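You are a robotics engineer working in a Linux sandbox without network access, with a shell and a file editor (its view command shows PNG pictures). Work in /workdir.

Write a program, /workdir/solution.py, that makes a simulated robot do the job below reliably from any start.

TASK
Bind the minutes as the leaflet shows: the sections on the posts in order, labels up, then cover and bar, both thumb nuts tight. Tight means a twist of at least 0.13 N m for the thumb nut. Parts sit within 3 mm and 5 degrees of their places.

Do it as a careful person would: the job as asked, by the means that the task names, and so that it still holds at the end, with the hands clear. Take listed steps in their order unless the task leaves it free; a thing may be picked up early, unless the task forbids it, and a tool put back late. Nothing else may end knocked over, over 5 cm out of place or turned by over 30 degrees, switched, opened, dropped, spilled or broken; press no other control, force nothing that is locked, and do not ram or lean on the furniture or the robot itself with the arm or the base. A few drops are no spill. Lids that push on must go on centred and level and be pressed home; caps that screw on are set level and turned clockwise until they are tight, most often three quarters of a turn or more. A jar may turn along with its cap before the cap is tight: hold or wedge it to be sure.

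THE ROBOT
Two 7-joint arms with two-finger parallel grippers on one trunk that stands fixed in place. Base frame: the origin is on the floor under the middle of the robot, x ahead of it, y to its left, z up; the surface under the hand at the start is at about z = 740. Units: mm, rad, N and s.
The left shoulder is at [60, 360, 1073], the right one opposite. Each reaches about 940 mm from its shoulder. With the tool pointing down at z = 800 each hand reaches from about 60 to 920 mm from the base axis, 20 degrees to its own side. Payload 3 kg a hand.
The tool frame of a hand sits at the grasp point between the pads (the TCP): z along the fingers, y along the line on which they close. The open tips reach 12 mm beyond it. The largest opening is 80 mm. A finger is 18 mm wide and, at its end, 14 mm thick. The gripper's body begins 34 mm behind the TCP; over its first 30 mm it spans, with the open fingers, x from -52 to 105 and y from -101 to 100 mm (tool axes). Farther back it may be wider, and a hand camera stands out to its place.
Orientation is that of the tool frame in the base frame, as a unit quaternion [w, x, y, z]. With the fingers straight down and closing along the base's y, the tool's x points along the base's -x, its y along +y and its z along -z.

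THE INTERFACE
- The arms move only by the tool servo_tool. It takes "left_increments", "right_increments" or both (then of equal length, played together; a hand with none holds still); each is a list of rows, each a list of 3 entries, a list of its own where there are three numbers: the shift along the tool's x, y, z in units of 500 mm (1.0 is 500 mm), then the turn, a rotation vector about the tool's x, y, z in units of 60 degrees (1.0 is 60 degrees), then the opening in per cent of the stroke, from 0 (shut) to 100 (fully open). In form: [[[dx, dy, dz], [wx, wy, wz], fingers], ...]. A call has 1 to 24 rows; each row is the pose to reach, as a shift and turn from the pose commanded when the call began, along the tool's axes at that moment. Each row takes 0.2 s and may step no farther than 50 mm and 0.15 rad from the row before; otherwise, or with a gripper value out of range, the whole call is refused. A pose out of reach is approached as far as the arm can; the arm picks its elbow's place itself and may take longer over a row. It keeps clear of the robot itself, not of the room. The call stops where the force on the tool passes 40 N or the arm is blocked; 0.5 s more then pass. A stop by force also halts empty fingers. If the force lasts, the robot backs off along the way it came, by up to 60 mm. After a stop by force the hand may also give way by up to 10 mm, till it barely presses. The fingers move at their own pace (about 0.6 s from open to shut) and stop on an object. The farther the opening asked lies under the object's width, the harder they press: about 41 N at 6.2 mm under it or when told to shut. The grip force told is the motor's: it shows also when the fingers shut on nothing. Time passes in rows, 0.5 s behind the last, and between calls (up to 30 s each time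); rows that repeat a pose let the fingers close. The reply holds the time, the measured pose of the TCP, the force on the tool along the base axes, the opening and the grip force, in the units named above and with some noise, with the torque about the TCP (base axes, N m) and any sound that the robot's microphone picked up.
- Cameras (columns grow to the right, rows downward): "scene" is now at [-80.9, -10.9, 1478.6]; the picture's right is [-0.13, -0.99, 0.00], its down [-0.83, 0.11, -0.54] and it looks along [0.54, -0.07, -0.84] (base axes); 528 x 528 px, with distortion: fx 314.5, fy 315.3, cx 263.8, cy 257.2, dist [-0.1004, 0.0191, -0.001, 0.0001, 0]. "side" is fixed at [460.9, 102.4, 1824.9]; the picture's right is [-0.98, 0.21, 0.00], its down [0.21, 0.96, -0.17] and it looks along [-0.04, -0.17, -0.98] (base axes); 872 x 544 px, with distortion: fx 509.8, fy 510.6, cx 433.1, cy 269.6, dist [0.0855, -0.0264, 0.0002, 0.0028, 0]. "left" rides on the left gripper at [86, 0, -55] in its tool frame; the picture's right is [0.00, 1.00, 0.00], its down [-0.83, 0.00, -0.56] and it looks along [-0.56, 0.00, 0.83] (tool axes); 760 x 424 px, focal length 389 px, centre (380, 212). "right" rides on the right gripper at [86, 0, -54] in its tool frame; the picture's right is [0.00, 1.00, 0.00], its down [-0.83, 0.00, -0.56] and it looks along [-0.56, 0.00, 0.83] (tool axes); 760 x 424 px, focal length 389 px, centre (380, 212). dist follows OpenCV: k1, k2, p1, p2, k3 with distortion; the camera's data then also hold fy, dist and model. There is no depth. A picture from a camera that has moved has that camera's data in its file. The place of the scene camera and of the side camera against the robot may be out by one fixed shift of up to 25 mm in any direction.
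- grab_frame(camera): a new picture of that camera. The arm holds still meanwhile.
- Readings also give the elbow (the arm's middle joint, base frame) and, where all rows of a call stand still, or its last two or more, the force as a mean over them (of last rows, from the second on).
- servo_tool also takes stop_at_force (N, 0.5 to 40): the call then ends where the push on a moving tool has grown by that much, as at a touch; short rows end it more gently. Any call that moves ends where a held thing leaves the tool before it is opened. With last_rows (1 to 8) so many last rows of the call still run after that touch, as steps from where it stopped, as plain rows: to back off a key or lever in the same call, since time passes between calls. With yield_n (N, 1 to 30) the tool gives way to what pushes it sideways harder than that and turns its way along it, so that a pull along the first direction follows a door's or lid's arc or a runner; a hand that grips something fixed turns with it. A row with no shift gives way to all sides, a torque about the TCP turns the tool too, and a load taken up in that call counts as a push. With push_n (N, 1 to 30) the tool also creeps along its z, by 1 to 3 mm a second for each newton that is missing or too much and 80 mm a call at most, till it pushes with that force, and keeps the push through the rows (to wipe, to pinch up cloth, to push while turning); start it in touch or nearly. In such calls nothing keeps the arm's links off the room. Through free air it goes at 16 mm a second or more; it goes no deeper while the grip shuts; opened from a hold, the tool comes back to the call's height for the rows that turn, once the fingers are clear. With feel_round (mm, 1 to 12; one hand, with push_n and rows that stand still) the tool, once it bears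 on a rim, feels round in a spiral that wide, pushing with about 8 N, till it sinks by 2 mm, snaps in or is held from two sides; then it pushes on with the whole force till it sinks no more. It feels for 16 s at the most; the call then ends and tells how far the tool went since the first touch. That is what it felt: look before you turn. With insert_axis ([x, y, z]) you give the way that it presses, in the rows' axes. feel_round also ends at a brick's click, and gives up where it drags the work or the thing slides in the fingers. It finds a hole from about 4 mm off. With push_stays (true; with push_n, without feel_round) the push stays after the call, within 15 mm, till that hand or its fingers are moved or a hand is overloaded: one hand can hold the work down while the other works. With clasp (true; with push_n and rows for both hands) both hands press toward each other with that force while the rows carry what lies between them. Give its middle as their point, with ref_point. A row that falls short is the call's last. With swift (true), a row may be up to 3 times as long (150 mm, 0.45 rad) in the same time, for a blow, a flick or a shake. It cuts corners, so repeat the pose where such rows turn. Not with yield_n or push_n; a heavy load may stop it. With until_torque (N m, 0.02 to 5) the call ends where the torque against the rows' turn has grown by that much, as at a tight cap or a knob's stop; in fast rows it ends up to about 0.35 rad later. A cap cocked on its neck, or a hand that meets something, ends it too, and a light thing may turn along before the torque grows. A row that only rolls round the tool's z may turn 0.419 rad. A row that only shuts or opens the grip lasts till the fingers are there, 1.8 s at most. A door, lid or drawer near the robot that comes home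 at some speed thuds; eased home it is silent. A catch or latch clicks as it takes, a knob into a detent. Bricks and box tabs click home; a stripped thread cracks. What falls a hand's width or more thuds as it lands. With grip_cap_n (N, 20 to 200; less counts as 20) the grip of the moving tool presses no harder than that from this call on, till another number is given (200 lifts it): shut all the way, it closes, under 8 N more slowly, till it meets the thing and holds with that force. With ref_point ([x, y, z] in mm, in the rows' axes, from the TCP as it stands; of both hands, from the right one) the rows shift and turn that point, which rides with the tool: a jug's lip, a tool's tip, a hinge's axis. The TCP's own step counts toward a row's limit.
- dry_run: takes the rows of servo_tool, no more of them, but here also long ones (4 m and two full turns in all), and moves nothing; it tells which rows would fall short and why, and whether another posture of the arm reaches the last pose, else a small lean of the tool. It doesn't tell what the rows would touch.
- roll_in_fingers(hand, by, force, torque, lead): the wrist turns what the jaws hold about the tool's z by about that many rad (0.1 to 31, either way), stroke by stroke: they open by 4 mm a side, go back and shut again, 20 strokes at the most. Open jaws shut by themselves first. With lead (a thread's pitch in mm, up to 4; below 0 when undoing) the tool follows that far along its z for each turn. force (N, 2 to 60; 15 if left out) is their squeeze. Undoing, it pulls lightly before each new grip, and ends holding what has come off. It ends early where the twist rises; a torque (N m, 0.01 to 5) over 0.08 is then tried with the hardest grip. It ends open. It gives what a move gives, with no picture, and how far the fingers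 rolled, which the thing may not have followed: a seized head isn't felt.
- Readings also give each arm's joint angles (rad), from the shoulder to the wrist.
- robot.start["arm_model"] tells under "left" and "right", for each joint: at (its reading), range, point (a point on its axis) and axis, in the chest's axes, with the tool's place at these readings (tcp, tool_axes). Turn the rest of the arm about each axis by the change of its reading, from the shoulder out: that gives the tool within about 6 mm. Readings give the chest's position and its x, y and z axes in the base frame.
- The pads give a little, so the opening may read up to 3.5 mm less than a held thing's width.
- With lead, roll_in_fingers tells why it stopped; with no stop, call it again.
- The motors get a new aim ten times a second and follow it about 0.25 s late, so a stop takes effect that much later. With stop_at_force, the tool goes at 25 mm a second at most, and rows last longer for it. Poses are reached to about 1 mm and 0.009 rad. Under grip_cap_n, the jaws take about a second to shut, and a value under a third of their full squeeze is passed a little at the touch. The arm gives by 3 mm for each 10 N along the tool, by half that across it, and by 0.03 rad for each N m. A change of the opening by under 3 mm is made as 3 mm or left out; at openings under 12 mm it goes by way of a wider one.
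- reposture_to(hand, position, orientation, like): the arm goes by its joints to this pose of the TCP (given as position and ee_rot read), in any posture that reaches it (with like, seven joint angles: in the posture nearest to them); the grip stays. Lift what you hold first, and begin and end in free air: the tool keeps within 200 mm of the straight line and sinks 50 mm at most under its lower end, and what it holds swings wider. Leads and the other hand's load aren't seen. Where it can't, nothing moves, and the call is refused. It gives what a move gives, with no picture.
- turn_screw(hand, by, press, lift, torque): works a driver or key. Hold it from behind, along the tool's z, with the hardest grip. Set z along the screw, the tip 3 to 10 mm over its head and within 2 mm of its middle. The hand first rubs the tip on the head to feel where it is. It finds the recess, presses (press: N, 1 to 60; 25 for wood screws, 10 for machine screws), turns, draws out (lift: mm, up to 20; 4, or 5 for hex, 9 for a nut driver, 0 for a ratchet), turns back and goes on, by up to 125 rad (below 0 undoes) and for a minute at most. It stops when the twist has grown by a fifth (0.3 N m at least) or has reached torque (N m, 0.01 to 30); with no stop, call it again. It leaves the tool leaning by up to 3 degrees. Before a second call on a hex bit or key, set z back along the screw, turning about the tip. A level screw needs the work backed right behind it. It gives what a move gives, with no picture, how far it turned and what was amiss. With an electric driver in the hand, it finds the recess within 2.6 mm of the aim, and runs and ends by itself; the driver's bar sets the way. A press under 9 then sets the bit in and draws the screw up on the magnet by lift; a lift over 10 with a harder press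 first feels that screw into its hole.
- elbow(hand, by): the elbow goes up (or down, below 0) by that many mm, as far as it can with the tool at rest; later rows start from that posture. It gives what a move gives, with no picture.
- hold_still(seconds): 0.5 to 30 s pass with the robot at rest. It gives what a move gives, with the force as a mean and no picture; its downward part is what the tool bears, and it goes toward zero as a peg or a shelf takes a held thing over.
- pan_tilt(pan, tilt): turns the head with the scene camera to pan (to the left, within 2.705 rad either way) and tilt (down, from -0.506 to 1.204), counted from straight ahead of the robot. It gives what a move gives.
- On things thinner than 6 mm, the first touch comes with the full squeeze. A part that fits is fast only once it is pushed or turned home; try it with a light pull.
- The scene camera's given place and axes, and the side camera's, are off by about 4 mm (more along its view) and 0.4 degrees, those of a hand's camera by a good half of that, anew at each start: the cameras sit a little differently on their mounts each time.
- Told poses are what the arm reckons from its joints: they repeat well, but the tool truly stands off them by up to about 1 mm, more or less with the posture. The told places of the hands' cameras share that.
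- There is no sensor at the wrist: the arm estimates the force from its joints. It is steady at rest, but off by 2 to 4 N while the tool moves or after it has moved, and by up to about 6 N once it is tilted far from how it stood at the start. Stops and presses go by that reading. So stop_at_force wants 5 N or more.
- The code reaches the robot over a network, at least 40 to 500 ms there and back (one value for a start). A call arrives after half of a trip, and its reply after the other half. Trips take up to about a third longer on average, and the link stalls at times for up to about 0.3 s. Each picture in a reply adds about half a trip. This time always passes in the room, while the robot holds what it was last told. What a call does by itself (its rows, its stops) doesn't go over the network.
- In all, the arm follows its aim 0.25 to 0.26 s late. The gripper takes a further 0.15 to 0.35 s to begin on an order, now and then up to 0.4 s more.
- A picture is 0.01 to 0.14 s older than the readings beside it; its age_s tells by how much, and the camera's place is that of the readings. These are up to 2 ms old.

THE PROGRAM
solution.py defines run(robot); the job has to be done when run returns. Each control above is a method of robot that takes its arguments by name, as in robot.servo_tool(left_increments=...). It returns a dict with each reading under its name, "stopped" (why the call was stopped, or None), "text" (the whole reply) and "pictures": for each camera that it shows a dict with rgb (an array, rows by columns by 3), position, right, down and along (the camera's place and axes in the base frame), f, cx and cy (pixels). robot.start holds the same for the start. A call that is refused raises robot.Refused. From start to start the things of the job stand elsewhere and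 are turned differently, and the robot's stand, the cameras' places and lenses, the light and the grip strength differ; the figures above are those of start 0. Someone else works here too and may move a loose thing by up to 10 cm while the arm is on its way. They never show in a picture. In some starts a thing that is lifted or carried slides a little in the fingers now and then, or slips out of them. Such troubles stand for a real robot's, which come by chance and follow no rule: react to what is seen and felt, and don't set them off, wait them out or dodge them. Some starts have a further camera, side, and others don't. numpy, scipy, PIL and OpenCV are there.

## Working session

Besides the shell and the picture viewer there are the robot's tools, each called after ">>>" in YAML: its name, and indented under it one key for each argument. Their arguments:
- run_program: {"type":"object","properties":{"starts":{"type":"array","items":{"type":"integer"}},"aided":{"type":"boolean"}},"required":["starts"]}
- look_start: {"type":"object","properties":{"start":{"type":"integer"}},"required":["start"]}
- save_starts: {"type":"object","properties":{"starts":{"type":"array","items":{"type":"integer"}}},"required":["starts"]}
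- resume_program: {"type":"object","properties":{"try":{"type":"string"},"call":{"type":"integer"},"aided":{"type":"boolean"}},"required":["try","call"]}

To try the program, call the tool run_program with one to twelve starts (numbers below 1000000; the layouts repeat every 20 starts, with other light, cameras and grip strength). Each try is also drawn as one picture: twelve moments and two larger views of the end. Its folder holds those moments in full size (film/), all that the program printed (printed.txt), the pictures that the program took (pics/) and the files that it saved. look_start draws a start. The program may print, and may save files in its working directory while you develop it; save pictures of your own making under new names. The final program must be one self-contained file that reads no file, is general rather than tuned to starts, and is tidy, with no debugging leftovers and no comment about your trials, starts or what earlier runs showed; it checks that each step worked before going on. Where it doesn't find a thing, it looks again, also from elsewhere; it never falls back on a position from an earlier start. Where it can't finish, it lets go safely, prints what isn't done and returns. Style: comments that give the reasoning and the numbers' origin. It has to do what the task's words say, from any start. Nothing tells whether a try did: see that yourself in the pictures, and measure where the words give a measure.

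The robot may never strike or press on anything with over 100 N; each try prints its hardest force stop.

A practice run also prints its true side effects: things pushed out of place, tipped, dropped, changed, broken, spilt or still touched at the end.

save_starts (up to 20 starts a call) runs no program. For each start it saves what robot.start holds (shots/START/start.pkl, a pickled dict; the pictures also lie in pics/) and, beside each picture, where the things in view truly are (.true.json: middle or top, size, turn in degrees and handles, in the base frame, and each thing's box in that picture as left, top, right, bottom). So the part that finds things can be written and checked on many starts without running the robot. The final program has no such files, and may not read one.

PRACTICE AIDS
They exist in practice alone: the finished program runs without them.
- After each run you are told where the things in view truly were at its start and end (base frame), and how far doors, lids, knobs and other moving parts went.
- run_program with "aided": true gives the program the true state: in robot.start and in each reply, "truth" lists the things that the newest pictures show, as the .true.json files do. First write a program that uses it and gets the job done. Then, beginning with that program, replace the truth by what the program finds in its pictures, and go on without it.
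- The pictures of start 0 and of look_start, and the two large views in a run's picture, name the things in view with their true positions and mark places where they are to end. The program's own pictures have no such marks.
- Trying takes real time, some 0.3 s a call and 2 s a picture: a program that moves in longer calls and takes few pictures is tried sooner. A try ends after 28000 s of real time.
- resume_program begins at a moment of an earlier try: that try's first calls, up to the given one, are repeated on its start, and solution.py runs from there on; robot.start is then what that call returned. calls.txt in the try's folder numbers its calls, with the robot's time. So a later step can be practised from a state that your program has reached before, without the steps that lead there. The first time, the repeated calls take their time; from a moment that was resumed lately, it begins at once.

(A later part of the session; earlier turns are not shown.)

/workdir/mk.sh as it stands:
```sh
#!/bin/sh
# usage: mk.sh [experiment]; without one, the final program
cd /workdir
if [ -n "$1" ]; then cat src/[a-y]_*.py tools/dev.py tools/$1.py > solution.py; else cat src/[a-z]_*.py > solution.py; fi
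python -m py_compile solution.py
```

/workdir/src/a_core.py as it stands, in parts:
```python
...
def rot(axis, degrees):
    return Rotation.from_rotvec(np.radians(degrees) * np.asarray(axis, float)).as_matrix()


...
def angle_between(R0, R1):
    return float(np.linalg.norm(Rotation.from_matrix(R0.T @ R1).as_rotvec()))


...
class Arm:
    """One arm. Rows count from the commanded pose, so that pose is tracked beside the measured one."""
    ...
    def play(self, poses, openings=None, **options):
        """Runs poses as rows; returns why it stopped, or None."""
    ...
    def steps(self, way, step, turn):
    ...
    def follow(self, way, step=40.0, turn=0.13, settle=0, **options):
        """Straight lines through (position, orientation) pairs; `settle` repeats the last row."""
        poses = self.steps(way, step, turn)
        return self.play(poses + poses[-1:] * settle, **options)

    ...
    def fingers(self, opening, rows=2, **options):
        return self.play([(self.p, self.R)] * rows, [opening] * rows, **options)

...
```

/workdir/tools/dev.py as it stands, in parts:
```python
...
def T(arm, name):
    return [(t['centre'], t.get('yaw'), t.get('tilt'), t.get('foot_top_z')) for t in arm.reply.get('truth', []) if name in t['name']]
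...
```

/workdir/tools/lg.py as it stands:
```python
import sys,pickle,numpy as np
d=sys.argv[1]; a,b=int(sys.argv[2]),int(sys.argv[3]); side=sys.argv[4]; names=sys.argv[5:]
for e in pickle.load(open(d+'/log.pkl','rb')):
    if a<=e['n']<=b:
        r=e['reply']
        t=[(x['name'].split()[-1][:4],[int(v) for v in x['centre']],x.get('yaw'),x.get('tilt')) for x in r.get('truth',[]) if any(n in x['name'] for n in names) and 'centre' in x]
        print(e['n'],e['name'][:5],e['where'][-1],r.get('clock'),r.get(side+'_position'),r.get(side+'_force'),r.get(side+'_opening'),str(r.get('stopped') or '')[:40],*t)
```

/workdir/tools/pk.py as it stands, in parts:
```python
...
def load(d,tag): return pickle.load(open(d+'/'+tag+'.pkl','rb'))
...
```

View /workdir/runs/024_start4/film.png

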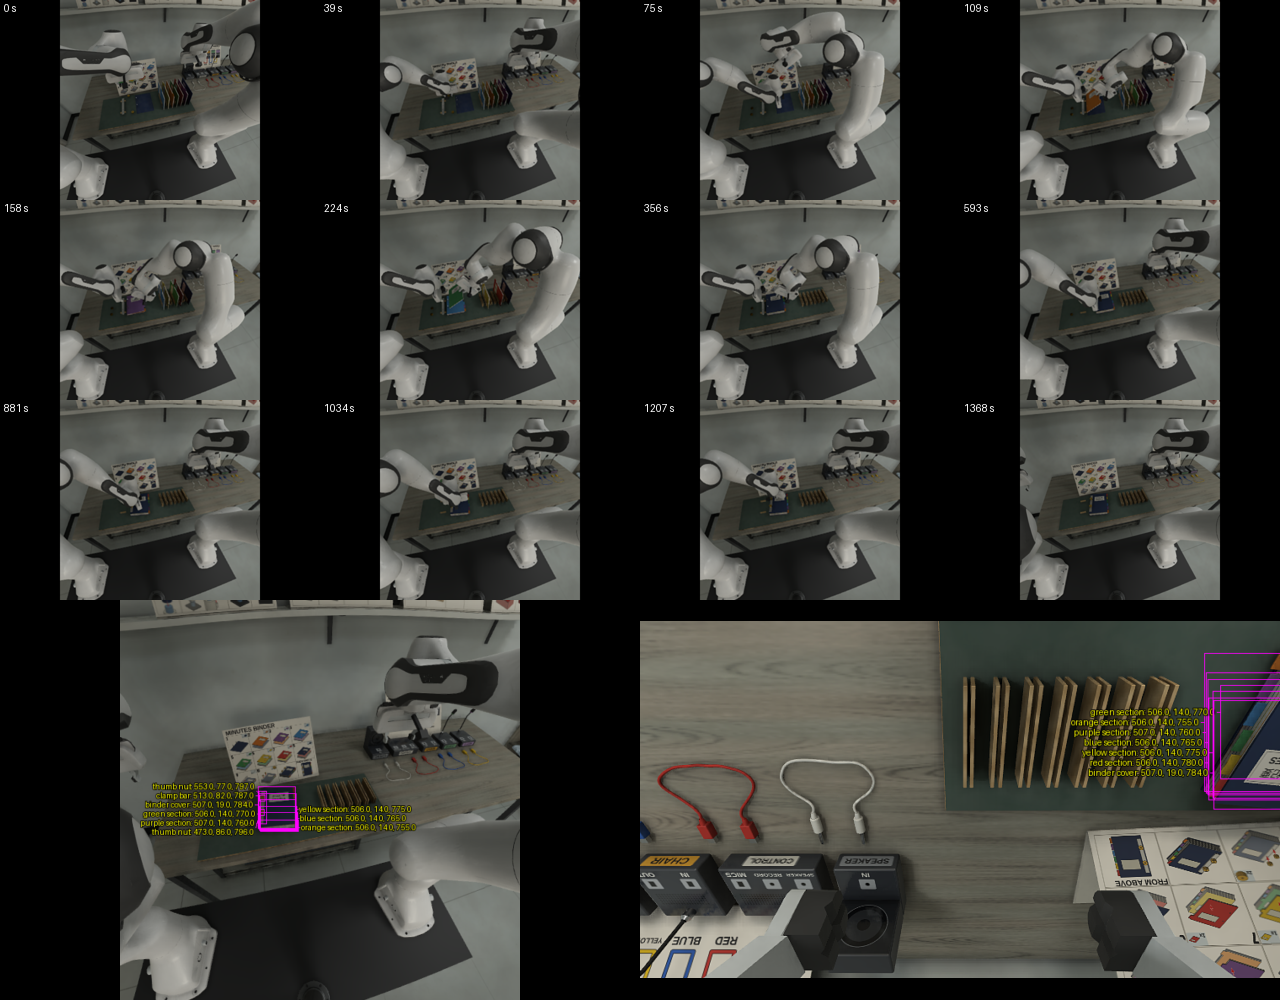

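```bash
cd /workdir; python tools/lg.py runs/024_start4 246 260 left back nut; python tools/lg.py runs/024_start4 20 50 left back nut | cut -c1-220; python - <<'E'
import pickle
L=pickle.load(open('runs/024_start4/log.pkl','rb'))
print(L[252]['reply']['text'][-600:])
E
```

```text
246 servo set_nut 612.1 [560.2, 35.6, 829.6] [0.5, 0.6, 0.2] 23.1  ('nut', [481, 35, 796], 39.0, 0) ('nut', [561, 35, 822], 127.0, 0) ('back', [521, -27, 774], -90.0, 0)
247 grab_ set_nut None None None None  ('nut', [481, 35, 796], 39.0, 0) ('nut', [561, 35, 822], 127.0, 0) ('back', [521, -27, 774], -90.0, 0)
248 servo set_nut 614.0 [560.4, 36.2, 816.5] [-0.6, -2.3, 0.6] 23.1  ('nut', [481, 35, 796], 39.0, 0) ('nut', [561, 35, 809], 127.0, 0) ('back', [521, -27, 774], -90.0, 0)
249 servo set_nut 616.5 [560.3, 35.5, 809.1] [0.1, -0.8, 0.9] 22.8 stopped in row 9 (left hand): the force  ('nut', [481, 35, 796], 40.0, 0) ('nut', [561, 35, 801], 127.0, 0) ('back', [521, -27, 774], -90.0, 0)
250 servo set_nut 618.3 [560.3, 35.5, 809.1] [0.8, -0.7, 1.2] 38.0  ('nut', [481, 35, 796], 40.0, 0) ('nut', [561, 35, 801], 127.0, 0) ('back', [521, -27, 774], -90.0, 0)
251 servo set_nut 619.4 [561.3, 35.8, 807.9] [0.8, -0.2, 0.9] 38.0  ('nut', [481, 35, 796], 40.0, 0) ('nut', [561, 35, 801], 127.0, 0) ('back', [521, -27, 774], -90.0, 0)
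252 roll_ run_down 685.1 [560.0, 36.0, 803.4] [-0.5, -1.6, -1.6] 37.0  ('nut', [479, 35, 796], 40.0, 0) ('nut', [559, 36, 799], 54.0, 0) ('back', [520, -27, 774], -89.0, 0)
253 roll_ run_down 754.5 [559.4, 37.6, 802.6] [1.9, -0.4, 0.3] 0.0 the grip shut on nothing ('nut', [482, 16, 796], 41.0, 0) ('nut', [562, 17, 797], 70.0, 0) ('back', [523, -46, 774], -89.0, 0)
254 servo _run_code 755.7 [559.8, 38.7, 851.9] [0.3, -1.4, -2.2] 0.0  ('nut', [482, 16, 796], 41.0, 0) ('nut', [562, 17, 797], 70.0, 0) ('back', [523, -46, 774], -89.0, 0)
255 servo look_close 759.9 [502.7, 38.5, 851.2] [-0.4, 0.9, -1.5] 38.0  ('nut', [482, 16, 796], 41.0, 0) ('nut', [562, 17, 797], 70.0, 0) ('back', [523, -46, 774], -89.0, 0)
256 grab_ look_close None None None None  ('nut', [482, 16, 796], 41.0, 0) ('nut', [562, 17, 797], 70.0, 0) ('back', [523, -46, 774], -89.0, 0)
257 servo tighten 761.4 [483.4, 33.1, 823.2] [1.4, -0.7, 0.5] 38.0  ('nut', [482, 16, 796], 41.0, 0) ('nut', [562, 17, 797], 70.0, 0) ('back', [523, -46, 774], -89.0, 0)
258 servo tighten 762.9 [483.3, 32.6, 815.3] [-7.5, 8.4, 31.1] 36.6  ('nut', [482, 16, 796], 41.0, 0) ('nut', [562, 17, 797], 70.0, 0) ('back', [523, -46, 774], -89.0, 0)
259 servo stroke 763.9 [485.9, 32.8, 815.3] [-2.9, 7.5, 28.0] 37.0  ('nut', [482, 15, 796], 40.0, 0) ('nut', [562, 16, 797], 70.0, 0) ('back', [523, -46, 774], -89.0, 0)
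260 servo stroke 765.0 [488.3, 31.5, 815.8] [1.4, -0.7, 0.4] 38.0 stopped in row 1 (left hand): the force  ('nut', [482, 15, 796], 39.0, 0) ('nut', [562, 16, 797], 70.0, 0) ('back', [523, -46, 774], -89.0, 0)
20 servo look_close 35.4 [656.7, 107.3, 811.2] [-0.5, 1.9, -0.4] 39.9  ('nut', [635, 107, 756], 123.0, 0) ('nut', [435, 78, 756], 126.0, 0) ('back', [523, -30, 774], -90.0, 0)
21 grab_ look_close None None None None  ('nut', [635, 107, 756], 123.0, 0) ('nut', [435, 78, 756], 126.0, 0) ('back', [523, -30, 774], -90.0, 0)
22 servo pick_nut 36.7 [635.1, 107.6, 781.3] [-0.8, -0.4, 0.6] 39.9  ('nut', [635, 107, 756], 123.0, 0) ('nut', [435, 78, 756], 126.0, 0) ('back', [523, -30, 774], -90.0, 0)
23 servo pick_nut 38.8 [635.0, 107.1, 763.5] [1.4, -0.5, 2.9] 39.9  ('nut', [635, 107, 756], 123.0, 0) ('nut', [435, 78, 756], 126.0, 0) ('back', [523, -30, 774], -90.0, 0)
24 servo pick_nut 40.7 [635.0, 107.2, 763.5] [1.5, -0.4, 2.4] 23.1  ('nut', [635, 107, 756], 123.0, 0) ('nut', [435, 78, 756], 126.0, 0) ('back', [523, -30, 774], -90.0, 0)
25 servo pick_nut 42.7 [635.2, 107.9, 840.1] [0.5, -1.3, -2.0] 23.1  ('nut', [635, 107, 833], 123.0, 0) ('nut', [435, 78, 756], 126.0, 0) ('back', [523, -30, 774], -90.0, 0)
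26 servo clear_nuts 44.8 [517.2, 260.3, 773.8] [1.3, -0.4, -0.1] 23.1  ('nut', [517, 260, 767], 123.0, 0) ('nut', [435, 78, 756], 126.0, 0) ('back', [523, -30, 774], -90.0, 0)
27 servo clear_nuts 46.4 [517.8, 260.4, 763.7] [0.1, -0.8, 1.9] 23.1  ('nut', [518, 260, 756], 123.0, 0) ('nut', [435, 78, 756], 126.0, 0) ('back', [523, -30, 774], -90.0, 0)
28 servo clear_nuts 48.2 [517.8, 260.4, 763.7] [0.7, -0.8, 0.7] 40.3  ('nut', [518, 260, 756], 123.0, 0) ('nut', [435, 78, 756], 126.0, 0) ('back', [523, -30, 774], -90.0, 0)
29 servo clear_nuts 49.1 [517.9, 260.6, 802.7] [0.7, -0.3, 0.5] 40.3  ('nut', [518, 260, 756], 123.0, 0) ('nut', [435, 78, 756], 126.0, 0) ('back', [523, -30, 774], -90.0, 0)
30 dry_r reaches None None None None  ('nut', [518, 260, 756], 123.0, 0) ('nut', [435, 78, 756], 126.0, 0) ('back', [523, -30, 774], -90.0, 0)
31 servo look_close 53.1 [438.7, 72.5, 814.6] [-0.2, 0.9, -0.1] 40.3  ('nut', [518, 260, 756], 123.0, 0) ('nut', [435, 78, 756], 126.0, 0) ('back', [523, -30, 774], -90.0, 0)
32 grab_ look_close None None None None  ('nut', [518, 260, 756], 123.0, 0) ('nut', [435, 78, 756], 126.0, 0) ('back', [523, -30, 774], -90.0, 0)
33 servo pick_nut 54.5 [435.0, 78.1, 781.2] [0.1, -0.9, 0.7] 40.3  ('nut', [518, 260, 756], 123.0, 0) ('nut', [435, 78, 756], 126.0, 0) ('back', [523, -30, 774], -90.0, 0)
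34 servo pick_nut 56.6 [435.2, 77.6, 763.6] [-1.4, -0.9, -0.5] 40.3  ('nut', [518, 260, 756], 123.0, 0) ('nut', [435, 78, 756], 126.0, 0) ('back', [523, -30, 774], -90.0, 0)
35 servo pick_nut 58.7 [435.1, 77.7, 763.6] [-1.0, -0.9, -0.7] 23.1  ('nut', [518, 260, 756], 123.0, 0) ('nut', [435, 78, 756], 126.0, 0) ('back', [523, -30, 774], -90.0, 0)
36 servo pick_nut 60.6 [435.0, 78.2, 839.7] [0.8, -1.0, -3.3] 23.1  ('nut', [518, 260, 756], 123.0, 0) ('nut', [434, 78, 832], 126.0, 0) ('back', [523, -30, 774], -90.0, 0)
37 servo clear_nuts 62.8 [452.6, 260.6, 773.7] [-0.6, -0.1, -0.2] 23.1  ('nut', [518, 260, 756], 123.0, 0) ('nut', [452, 260, 766], 126.0, 0) ('back', [523, -30, 774], -90.0, 0)
38 servo clear_nuts 64.4 [452.8, 259.9, 763.7] [0.2, -0.2, -0.7] 23.1  ('nut', [518, 260, 756], 123.0, 0) ('nut', [452, 260, 756], 127.0, 0) ('back', [523, -30, 774], -90.0, 0)
39 servo clear_nuts 66.1 [452.9, 259.8, 763.5] [0.2, -0.3, -0.5] 39.9  ('nut', [518, 260, 756], 123.0, 0) ('nut', [452, 260, 756], 127.0, 0) ('back', [523, -30, 774], -90.0, 0)
40 servo clear_nuts 67.3 [453.4, 259.2, 803.3] [0.4, -1.5, 0.2] 39.9  ('nut', [518, 260, 756], 123.0, 0) ('nut', [452, 260, 756], 127.0, 0) ('back', [523, -30, 774], -90.0, 0)
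41 servo look_from 70.0 [453.1, 259.1, 803.4] [0.8, 0.3, -1.7] 39.9  ('nut', [518, 260, 756], 123.0, 0) ('nut', [452, 260, 756], 127.0, 0) ('back', [523, -30, 774], -90.0, 0)
42 grab_ look_from None None None None  ('nut', [518, 260, 756], 123.0, 0) ('nut', [452, 260, 756], 127.0, 0) ('back', [523, -30, 774], -90.0, 0)
43 servo push_back 72.5 [453.1, 259.0, 803.4] [0.6, 0.4, -1.6] 66.0  ('nut', [518, 260, 756], 123.0, 0) ('nut', [452, 260, 756], 127.0, 0) ('back', [523, -30, 774], -90.0, 0)
44 servo push_back 75.4 [522.8, 12.1, 773.2] [0.2, -1.3, -0.3] 66.0  ('nut', [518, 260, 756], 123.0, 0) ('nut', [452, 260, 756], 127.0, 0) ('back', [523, -30, 774], -90.0, 0)
45 servo push_back 78.5 [523.0, 100.1, 773.9] [0.4, -1.8, -1.0] 66.0  ('nut', [518, 260, 756], 123.0, 0) ('nut', [452, 260, 756], 127.0, 0) ('back', [522, 49, 774], -90.0, 0)
46 servo push_back 79.9 [523.1, 92.4, 852.6] [1.0, -1.8, -1.5] 66.0  ('nut', [518, 260, 756], 123.0, 0) ('nut', [452, 260, 756], 127.0, 0) ('back', [522, 49, 774], -90.0, 0)
47 servo push_back 81.4 [523.5, 92.2, 852.9] [0.3, -1.5, -1.1] 79.9  ('nut', [518, 260, 756], 123.0, 0) ('nut', [452, 260, 756], 127.0, 0) ('back', [522, 49, 774], -90.0, 0)
48 servo look_from 83.6 [523.4, 135.6, 889.2] [0.5, 0.4, 0.0] 79.9  ('nut', [518, 260, 756], 123.0, 0) ('nut', [452, 260, 756], 127.0, 0) ('back', [522, 49, 774], -90.0, 0)
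49 grab_ look_from None None None None  ('nut', [518, 260, 756], 123.0, 0) ('nut', [452, 260, 756], 127.0, 0) ('back', [522, 49, 774], -90.0, 0)
50 servo bind 85.8 [522.6, 134.3, 889.2] [0.9, -1.0, 0.1] 79.9  ('nut', [518, 260, 756], 123.0, 0) ('nut', [452, 260, 756], 127.0, 0) ('back', [522, 49, 774], -90.0, 0)
9, 2.039, -0.344, 0.548, -0.604]
left_elbow: [287.0, 274.9, 1291.9]
right_position: [419.7, -429.7, 1119.1]
right_ee_rot: [0.001, 0.002, 1.0, -0.002]
right_force: [1.1, 0.9, 1.3]
right_mean force: [1.04, 0.94, 1.31]
right_moment: [-0.14, 0.16, -0.09]
right_opening: 79.9
right_grasp_force: 0.1
right_joint angles: [0.08, -0.62, -0.23, 2.52, -0.143, 1.229, -0.056]
right_elbow: [-55.8, -387.9, 1376.9]
chest position: [0.1, -0.2, 1072.7]
chest axes: [[1.0, 0.0, 0.0], [0.0, 1.0, 0.0], [0.0, 0.0, 1.0]]
head pan, tilt: [-0.237, 0.848]
fingers rolled: 12.566
strokes: 5
stopped: the grip shut on nothing
```

```bash
cd /workdir; python - <<'E'
import pickle
L=pickle.load(open('runs/024_start3/log.pkl','rb'))
out=[]
for e in L[218:]:
    r=e['reply']
    if 'left_moment' not in r: continue
    n=[t for t in r['truth'] if 'nut' in t['name']]; b=[t for t in r['truth'] if 'back' in t['name']]
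    s=(e['n'],e['where'][-1][:6],[int(t['yaw']) for t in n],round(r['left_opening']),r['left_moment'][2], b[0]['yaw'] if b else None)
    if e['where'][-1]!='stroke' or e['n']%3==0: print(s)
E
```

```text
(219, 'set_nu', [95, -96], 23, 0.22, -89.0)
(220, 'set_nu', [96, -96], 23, 0.13, -89.0)
(221, 'set_nu', [96, -96], 38, 0.13, -89.0)
(222, 'set_nu', [96, -96], 38, 0.16, -89.0)
(223, 'run_do', [59, -96], 37, 0.15, -89.0)
(224, 'run_do', [-116, -96], 37, 0.02, -89.0)
(225, 'run_do', [31, -96], 36, 0.18, -89.0)
(226, '_run_c', [31, -96], 36, 0.0, -89.0)
(227, 'look_c', [31, -96], 36, 0.29, -89.0)
(230, 'look_c', [31, -96], 40, -0.03, -89.0)
(232, 'pick_n', [31, -96], 40, 0.18, -89.0)
(233, 'pick_n', [31, -96], 40, 0.13, -89.0)
(234, 'pick_n', [31, -96], 23, 0.12, -89.0)
(235, 'pick_n', [31, -96], 23, 0.16, -89.0)
(236, 'set_nu', [31, -96], 23, 0.28, -89.0)
(238, 'set_nu', [31, -96], 23, 0.21, -89.0)
(239, 'set_nu', [31, -96], 23, 0.26, -89.0)
(240, 'set_nu', [31, -97], 38, 0.27, -89.0)
(241, 'set_nu', [31, -97], 38, 0.29, -89.0)
(242, 'run_do', [31, -128], 37, 0.07, -89.0)
(243, 'run_do', [31, 49], 37, 0.18, -89.0)
(244, 'run_do', [31, 155], 37, 0.12, -89.0)
(245, '_run_c', [31, 155], 37, 0.06, -89.0)
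(246, 'look_c', [31, 155], 37, 0.2, -89.0)
(248, 'tighte', [31, 155], 37, 0.1, -89.0)
(249, 'tighte', [31, 155], 37, -0.01, -89.0)
(252, 'stroke', [31, 155], 37, 0.09, -89.0)
(255, 'stroke', [31, 155], 37, 0.29, -89.0)
(258, 'stroke', [31, 155], 37, 0.11, -89.0)
(261, 'stroke', [31, 155], 37, 0.05, -89.0)
(264, 'stroke', [31, 155], 37, 0.02, -89.0)
(267, 'stroke', [31, 155], 37, 0.11, -89.0)
(270, 'stroke', [31, 155], 37, 0.1, -89.0)
(273, 'stroke', [31, 155], 37, 0.21, -89.0)
(274, 'tighte', [31, 155], 37, 0.12, -89.0)
(275, 'tighte', [31, 155], 23, 0.1, -89.0)
(276, 'stroke', [24, 155], 23, 0.09, -89.0)
(279, 'stroke', [4, 155], 23, 0.13, -89.0)
(282, 'stroke', [-17, 155], 23, 0.14, -89.0)
(285, 'stroke', [-37, 155], 23, 0.3, -89.0)
(288, 'stroke', [-58, 155], 23, 0.36, -89.0)
(291, 'stroke', [-65, 155], 23, 0.34, -89.0)
(294, 'stroke', [-65, 155], 23, 0.58, -89.0)
(297, 'stroke', [-65, 155], 23, 0.16, -89.0)
(300, 'tighte', [-65, 155], 38, 0.2, -90.0)
(301, 'tighte', [-65, 155], 38, 0.04, -90.0)
(302, 'tighte', [-65, 155], 23, 0.03, -90.0)
(303, 'stroke', [-65, 155], 23, 0.31, -90.0)
(306, 'stroke', [-65, 154], 23, 0.28, -90.0)
(309, 'stroke', [-65, 154], 23, 0.4, -90.0)
(312, 'stroke', [-65, 154], 23, 0.54, -90.0)
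(315, 'stroke', [-65, 154], 23, 0.19, -90.0)
(318, 'stroke', [-65, 154], 23, 0.3, -90.0)
(321, 'stroke', [-65, 154], 23, 0.38, -90.0)
(324, 'stroke', [-65, 154], 23, 0.2, -90.0)
(327, 'tighte', [-65, 154], 38, 0.17, -90.0)
(328, 'tighte', [-65, 154], 38, 0.08, -90.0)
(329, 'look_c', [-65, 154], 38, 0.15, -90.0)
(330, 'look_c', [-65, 154], 38, 0.14, -90.0)
(332, 'tighte', [-65, 154], 38, 0.21, -90.0)
(333, 'tighte', [-65, 154], 38, 0.41, -90.0)
(336, 'stroke', [-65, 154], 38, 0.25, -90.0)
(339, 'stroke', [-65, 154], 38, 0.13, -90.0)
(342, 'stroke', [-65, 154], 38, 0.05, -90.0)
(345, 'stroke', [-65, 154], 38, -0.01, -90.0)
(348, 'stroke', [-65, 154], 38, 0.09, -90.0)
(351, 'stroke', [-65, 154], 38, 0.19, -90.0)
(354, 'stroke', [-65, 154], 38, 0.09, -90.0)
(357, 'stroke', [-65, 154], 38, 0.26, -90.0)
(358, 'tighte', [-65, 154], 38, 0.2, -90.0)
(359, 'tighte', [-65, 154], 23, 0.19, -90.0)
(360, 'stroke', [-65, 148], 23, 0.28, -90.0)
(363, 'stroke', [-65, 127], 23, 0.21, -90.0)
(366, 'stroke', [-65, 107], 23, 0.38, -90.0)
(369, 'stroke', [-65, 86], 23, 0.12, -90.0)
(372, 'stroke', [-65, 66], 23, 0.11, -90.0)
(375, 'stroke', [-65, 45], 23, 0.26, -90.0)
(378, 'stroke', [-65, 25], 23, 0.42, -90.0)
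(381, 'stroke', [-65, 4], 23, 0.35, -90.0)
(384, 'tighte', [-65, -4], 38, 0.16, -90.0)
(385, 'tighte', [-65, -4], 38, -0.04, -90.0)
(386, 'tighte', [-65, -4], 23, -0.06, -90.0)
(387, 'stroke', [-65, -4], 23, 0.15, -90.0)
(390, 'stroke', [-65, -11], 23, 0.12, -90.0)
(393, 'stroke', [-65, -11], 23, 0.21, -90.0)
(396, 'stroke', [-65, -11], 23, 0.24, -90.0)
(399, 'stroke', [-65, -11], 23, 0.15, -90.0)
(402, 'stroke', [-65, -11], 23, 0.36, -90.0)
(405, 'stroke', [-65, -11], 23, 0.16, -90.0)
(408, 'stroke', [-65, -11], 23, 0.12, -90.0)
(411, 'tighte', [-65, -11], 38, 0.17, -90.0)
(412, 'tighte', [-65, -11], 38, 0.11, -90.0)
(413, 'tighte', [-65, -11], 23, 0.14, -90.0)
(414, 'stroke', [-65, -11], 23, 0.17, -90.0)
(417, 'stroke', [-65, -11], 23, 0.19, -90.0)
(420, 'stroke', [-65, -11], 23, 0.39, -90.0)
(423, 'stroke', [-65, -11], 23, 0.06, -90.0)
(426, 'stroke', [-65, -11], 23, 0.12, -90.0)
(429, 'stroke', [-65, -11], 23, 0.22, -90.0)
(432, 'stroke', [-65, -11], 23, 0.17, -90.0)
(435, 'stroke', [-65, -11], 23, 0.3, -90.0)
(438, 'tighte', [-65, -11], 38, 0.07, -90.0)
(439, 'tighte', [-65, -11], 38, 0.08, -90.0)
(440, '_run_c', [-65, -11], 80, 0.07, -90.0)
(442, 'park', [-65, -11], 80, -0.09, None)
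(443, 'park', [-65, -11], 80, 0.17, None)
```

```bash
cd /workdir; cat > tools/x4.py <<'E'
def run(robot):
    L = Arm(robot, 'left'); L.asked = 37.
    R0 = L.R.copy(); p0 = L.p.copy(); cur = [0.0]; p = p0.copy()
    def turn(a, **o):
        n = int(abs(a - cur[0]) // 90) + 1
        way = [(p.copy(), R0 @ rot(Z, b)) for b in np.linspace(cur[0], a, n + 1)[1:]]; cur[0] = a
        s = L.follow(way, turn=o.pop('t', 0.4), **o)
        if s: print('stop', a, s)
    yaw = lambda: T(L, 'nut')[0][1]
    for dz in (-3.3, -1.8, 0, 2.5):
        p[2] = p0[2] + dz; turn(cur[0]); turn(100)
        L.fingers(0, 4); turn(100 - ((0 - yaw()) % 360), t=0.2); L.fingers(37, 3); o = [yaw()]
        for k in range(2):
            turn(-100); L.fingers(21, 5); g = L.reply['left_grasp_force']; turn(100, t=0.13); o.append((g, L.reply['left_grasp_force'], yaw())); L.fingers(37, 3)
        print(round(L.p_now[2] - 803, 1), o, T(L, 'back')[0][:2], L.reply['clock'])
    p[2] = p0[2] - 1
    for t in (0.41, 0.41):
        c = L.reply['clock']
        a = L.steps([(p, R0 @ rot(Z, 10)), (p, R0 @ rot(Z, -80))], 40, t); b = [(p, R0 @ rot(Z, x)) for x in np.linspace(-80, 100, 9)[1:]]
        s = L.play([(L.p, L.R)] + a + a[-1:] * 2 + b, [37] * (len(a) + 2) + [0] * (len(b) + 1))
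        print(s, L.reply['clock'] - c, yaw(), L.opening, T(L, 'back')[0][:2], angle_between(L.R, L.R_now))
E
./mk.sh x4
```

```text
(no output)
```

>>> resume_program:
  try: "runs/018_start0"
  call: 233
  aided: true

```text
start 0: the program ran to its end; ended at 671 s after 62 calls; force stops 0; side effects: minutes nut0 is still touched; picture: runs/025_start0/film.png
truly, at the start (base frame, mm): orange section middle [408.0, -268.0, 829.0], turned 41.0 degrees; purple section middle [408.0, -385.0, 829.0], turned 40.0 degrees; blue section middle [408.0, -190.0, 829.0], turned 40.0 degrees; green section middle [408.0, -307.0, 829.0], turned 39.0 degrees; yellow section middle [408.0, -229.0, 829.0], turned 38.0 degrees; red section middle [408.0, -346.0, 829.0], turned 38.0 degrees; binder cover middle [408.0, -424.0, 825.0], turned -52.0 degrees; clamp bar middle [418.0, 160.0, 763.0], turned -90.0 degrees; thumb nut middle [484.0, 328.0, 756.0], turned 1.0 degrees; thumb nut middle [319.0, 235.0, 756.0], turned 61.0 degrees; binder back middle [423.0, -30.0, 774.0], turned -90.0 degrees; binder leaflet middle [715.0, -41.0, 873.0], turned -79.0 degrees; binding board middle [388.0, -50.0, 764.0], turned -90.0 degrees; white lead middle [494.0, -640.0, 743.0]; white plug middle [585.0, -604.0, 747.0], turned -90.0 degrees; white plug middle [585.0, -676.0, 747.0], turned -90.0 degrees
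truly, at the end (base frame, mm): orange section middle [422.0, -32.0, 755.0], turned -90.0 degrees; purple section middle [421.0, -32.0, 760.0], turned -90.0 degrees; blue section middle [421.0, -32.0, 765.0], turned -90.0 degrees; green section middle [421.0, -32.0, 770.0], turned -90.0 degrees; yellow section middle [422.0, -32.0, 775.0], turned -90.0 degrees; red section middle [421.0, -32.0, 780.0], turned -90.0 degrees; binder cover middle [421.0, -27.0, 784.0], turned -90.0 degrees; clamp bar middle [422.0, 36.0, 787.0], turned -90.0 degrees; thumb nut middle [382.0, 36.0, 796.0], turned -178.0 degrees; thumb nut middle [319.0, 235.0, 756.0], turned 61.0 degrees; binder back middle [422.0, -26.0, 774.0], turned -90.0 degrees; binding board middle [388.0, -50.0, 764.0], turned -90.0 degrees; binder leaflet middle [715.0, -41.0, 873.0], turned -79.0 degrees; white lead middle [494.0, -640.0, 743.0]; white plug middle [585.0, -604.0, 747.0], turned -90.0 degrees
-0.6 [0.0, (11.7, 17.7, -116.0), (12.2, 15.5, -125.0)] ([422.0, -26.0, 774.0], -90.0) 564.5
0.7 [0.0, (12.2, 12.0, -117.0), (12.2, 15.2, -140.0)] ([422.0, -26.0, 774.0], -90.0) 596.1
2.4 [-1.0, (11.9, 13.7, -88.0), (11.7, 16.7, -134.0)] ([422.0, -26.0, 774.0], -90.0) 628.1
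5.1 [-6.0, (11.7, 17.4, -123.0), (11.3, 14.5, -133.0)] ([422.0, -26.0, 774.0], -90.0) 660.1
None 5.199999999999932 -178.0 22.9 ([422.0, -26.0, 774.0], -90.0) 0.004290531678384284
None 5.300000000000068 -178.0 22.9 ([422.0, -26.0, 774.0], -90.0) 0.0012868390490850517
```

```bash
cd /workdir; python - <<'E'
import pickle
L=pickle.load(open('runs/024_start3/log.pkl','rb'))
for a,b in zip(L,L[1:]):
    if a['where'][-1]=='stroke' and b['where'][-1]=='tighten':
        print(a['n'],a['reply']['left_moment'],b['reply']['left_moment'],a['reply']['left_opening'],b['reply']['left_opening'],a['reply']['left_force'],b['reply']['left_force'])
print(L[299]['reply']['text'])
E
```

```text
273 [-0.35, 0.19, 0.21] [-0.2, 0.13, 0.12] 36.8 36.8 [0.1, 0.3, 0.8] [0.7, -0.3, 1.3]
299 [0.1, 0.05, 0.4] [-0.08, 0.1, 0.2] 23.1 38.0 [0.2, 0.2, -0.3] [-0.2, 1.7, -0.8]
326 [-0.38, 0.17, 0.43] [-0.45, 0.18, 0.17] 23.1 38.0 [0.2, 0.1, 0.6] [0.8, 0.8, -0.3]
357 [-0.18, 0.21, 0.26] [-0.13, 0.09, 0.2] 38.0 38.0 [0.3, 0.5, -0.3] [-1.0, 0.5, -0.8]
383 [-0.15, 0.14, 0.32] [-0.06, 0.16, 0.16] 23.1 38.0 [3.3, -1.3, -0.2] [0.6, -0.8, 0.2]
410 [-0.19, 0.16, 0.46] [-0.05, 0.3, 0.17] 22.9 37.8 [1.8, 0.6, 0.5] [1.5, -0.5, 1.7]
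437 [-0.44, 0.21, 0.33] [-0.46, 0.23, 0.07] 22.7 37.8 [2.9, 0.4, 1.2] [1.4, 0.5, 0.9]
clock: 847.2
left_position: [381.1, 83.9, 804.6]
left_ee_rot: [0.001, 0.966, 0.26, -0.001]
left_force: [-0.2, 1.7, -0.8]
left_mean force: [0.68, 1.03, -0.73]
left_moment: [-0.08, 0.1, 0.2]
left_opening: 38.0
left_grasp_force: 0.1
left_joint angles: [-1.166, -0.616, 2.058, 2.538, 1.134, 0.602, -2.69]
left_elbow: [43.0, 135.1, 1309.1]
right_position: [420.4, -430.4, 1119.9]
right_ee_rot: [0.001, -0.002, 1.0, 0.001]
right_force: [1.0, 0.1, -1.7]
right_mean force: [0.96, 0.13, -1.52]
right_moment: [0.21, 0.13, 0.04]
right_opening: 79.8
right_grasp_force: 0.1
right_joint angles: [-0.014, -0.607, -0.155, 2.519, -0.091, 1.225, -0.113]
right_elbow: [-52.9, -370.9, 1379.0]
left joints allow a turn about the tool's z of: [1.571, -4.887]
chest position: [-0.1, -0.1, 1073.1]
chest axes: [[1.0, 0.0, 0.0], [0.0, 1.0, 0.0], [0.0, 0.0, 1.0]]
head pan, tilt: [-0.044, 0.857]
```

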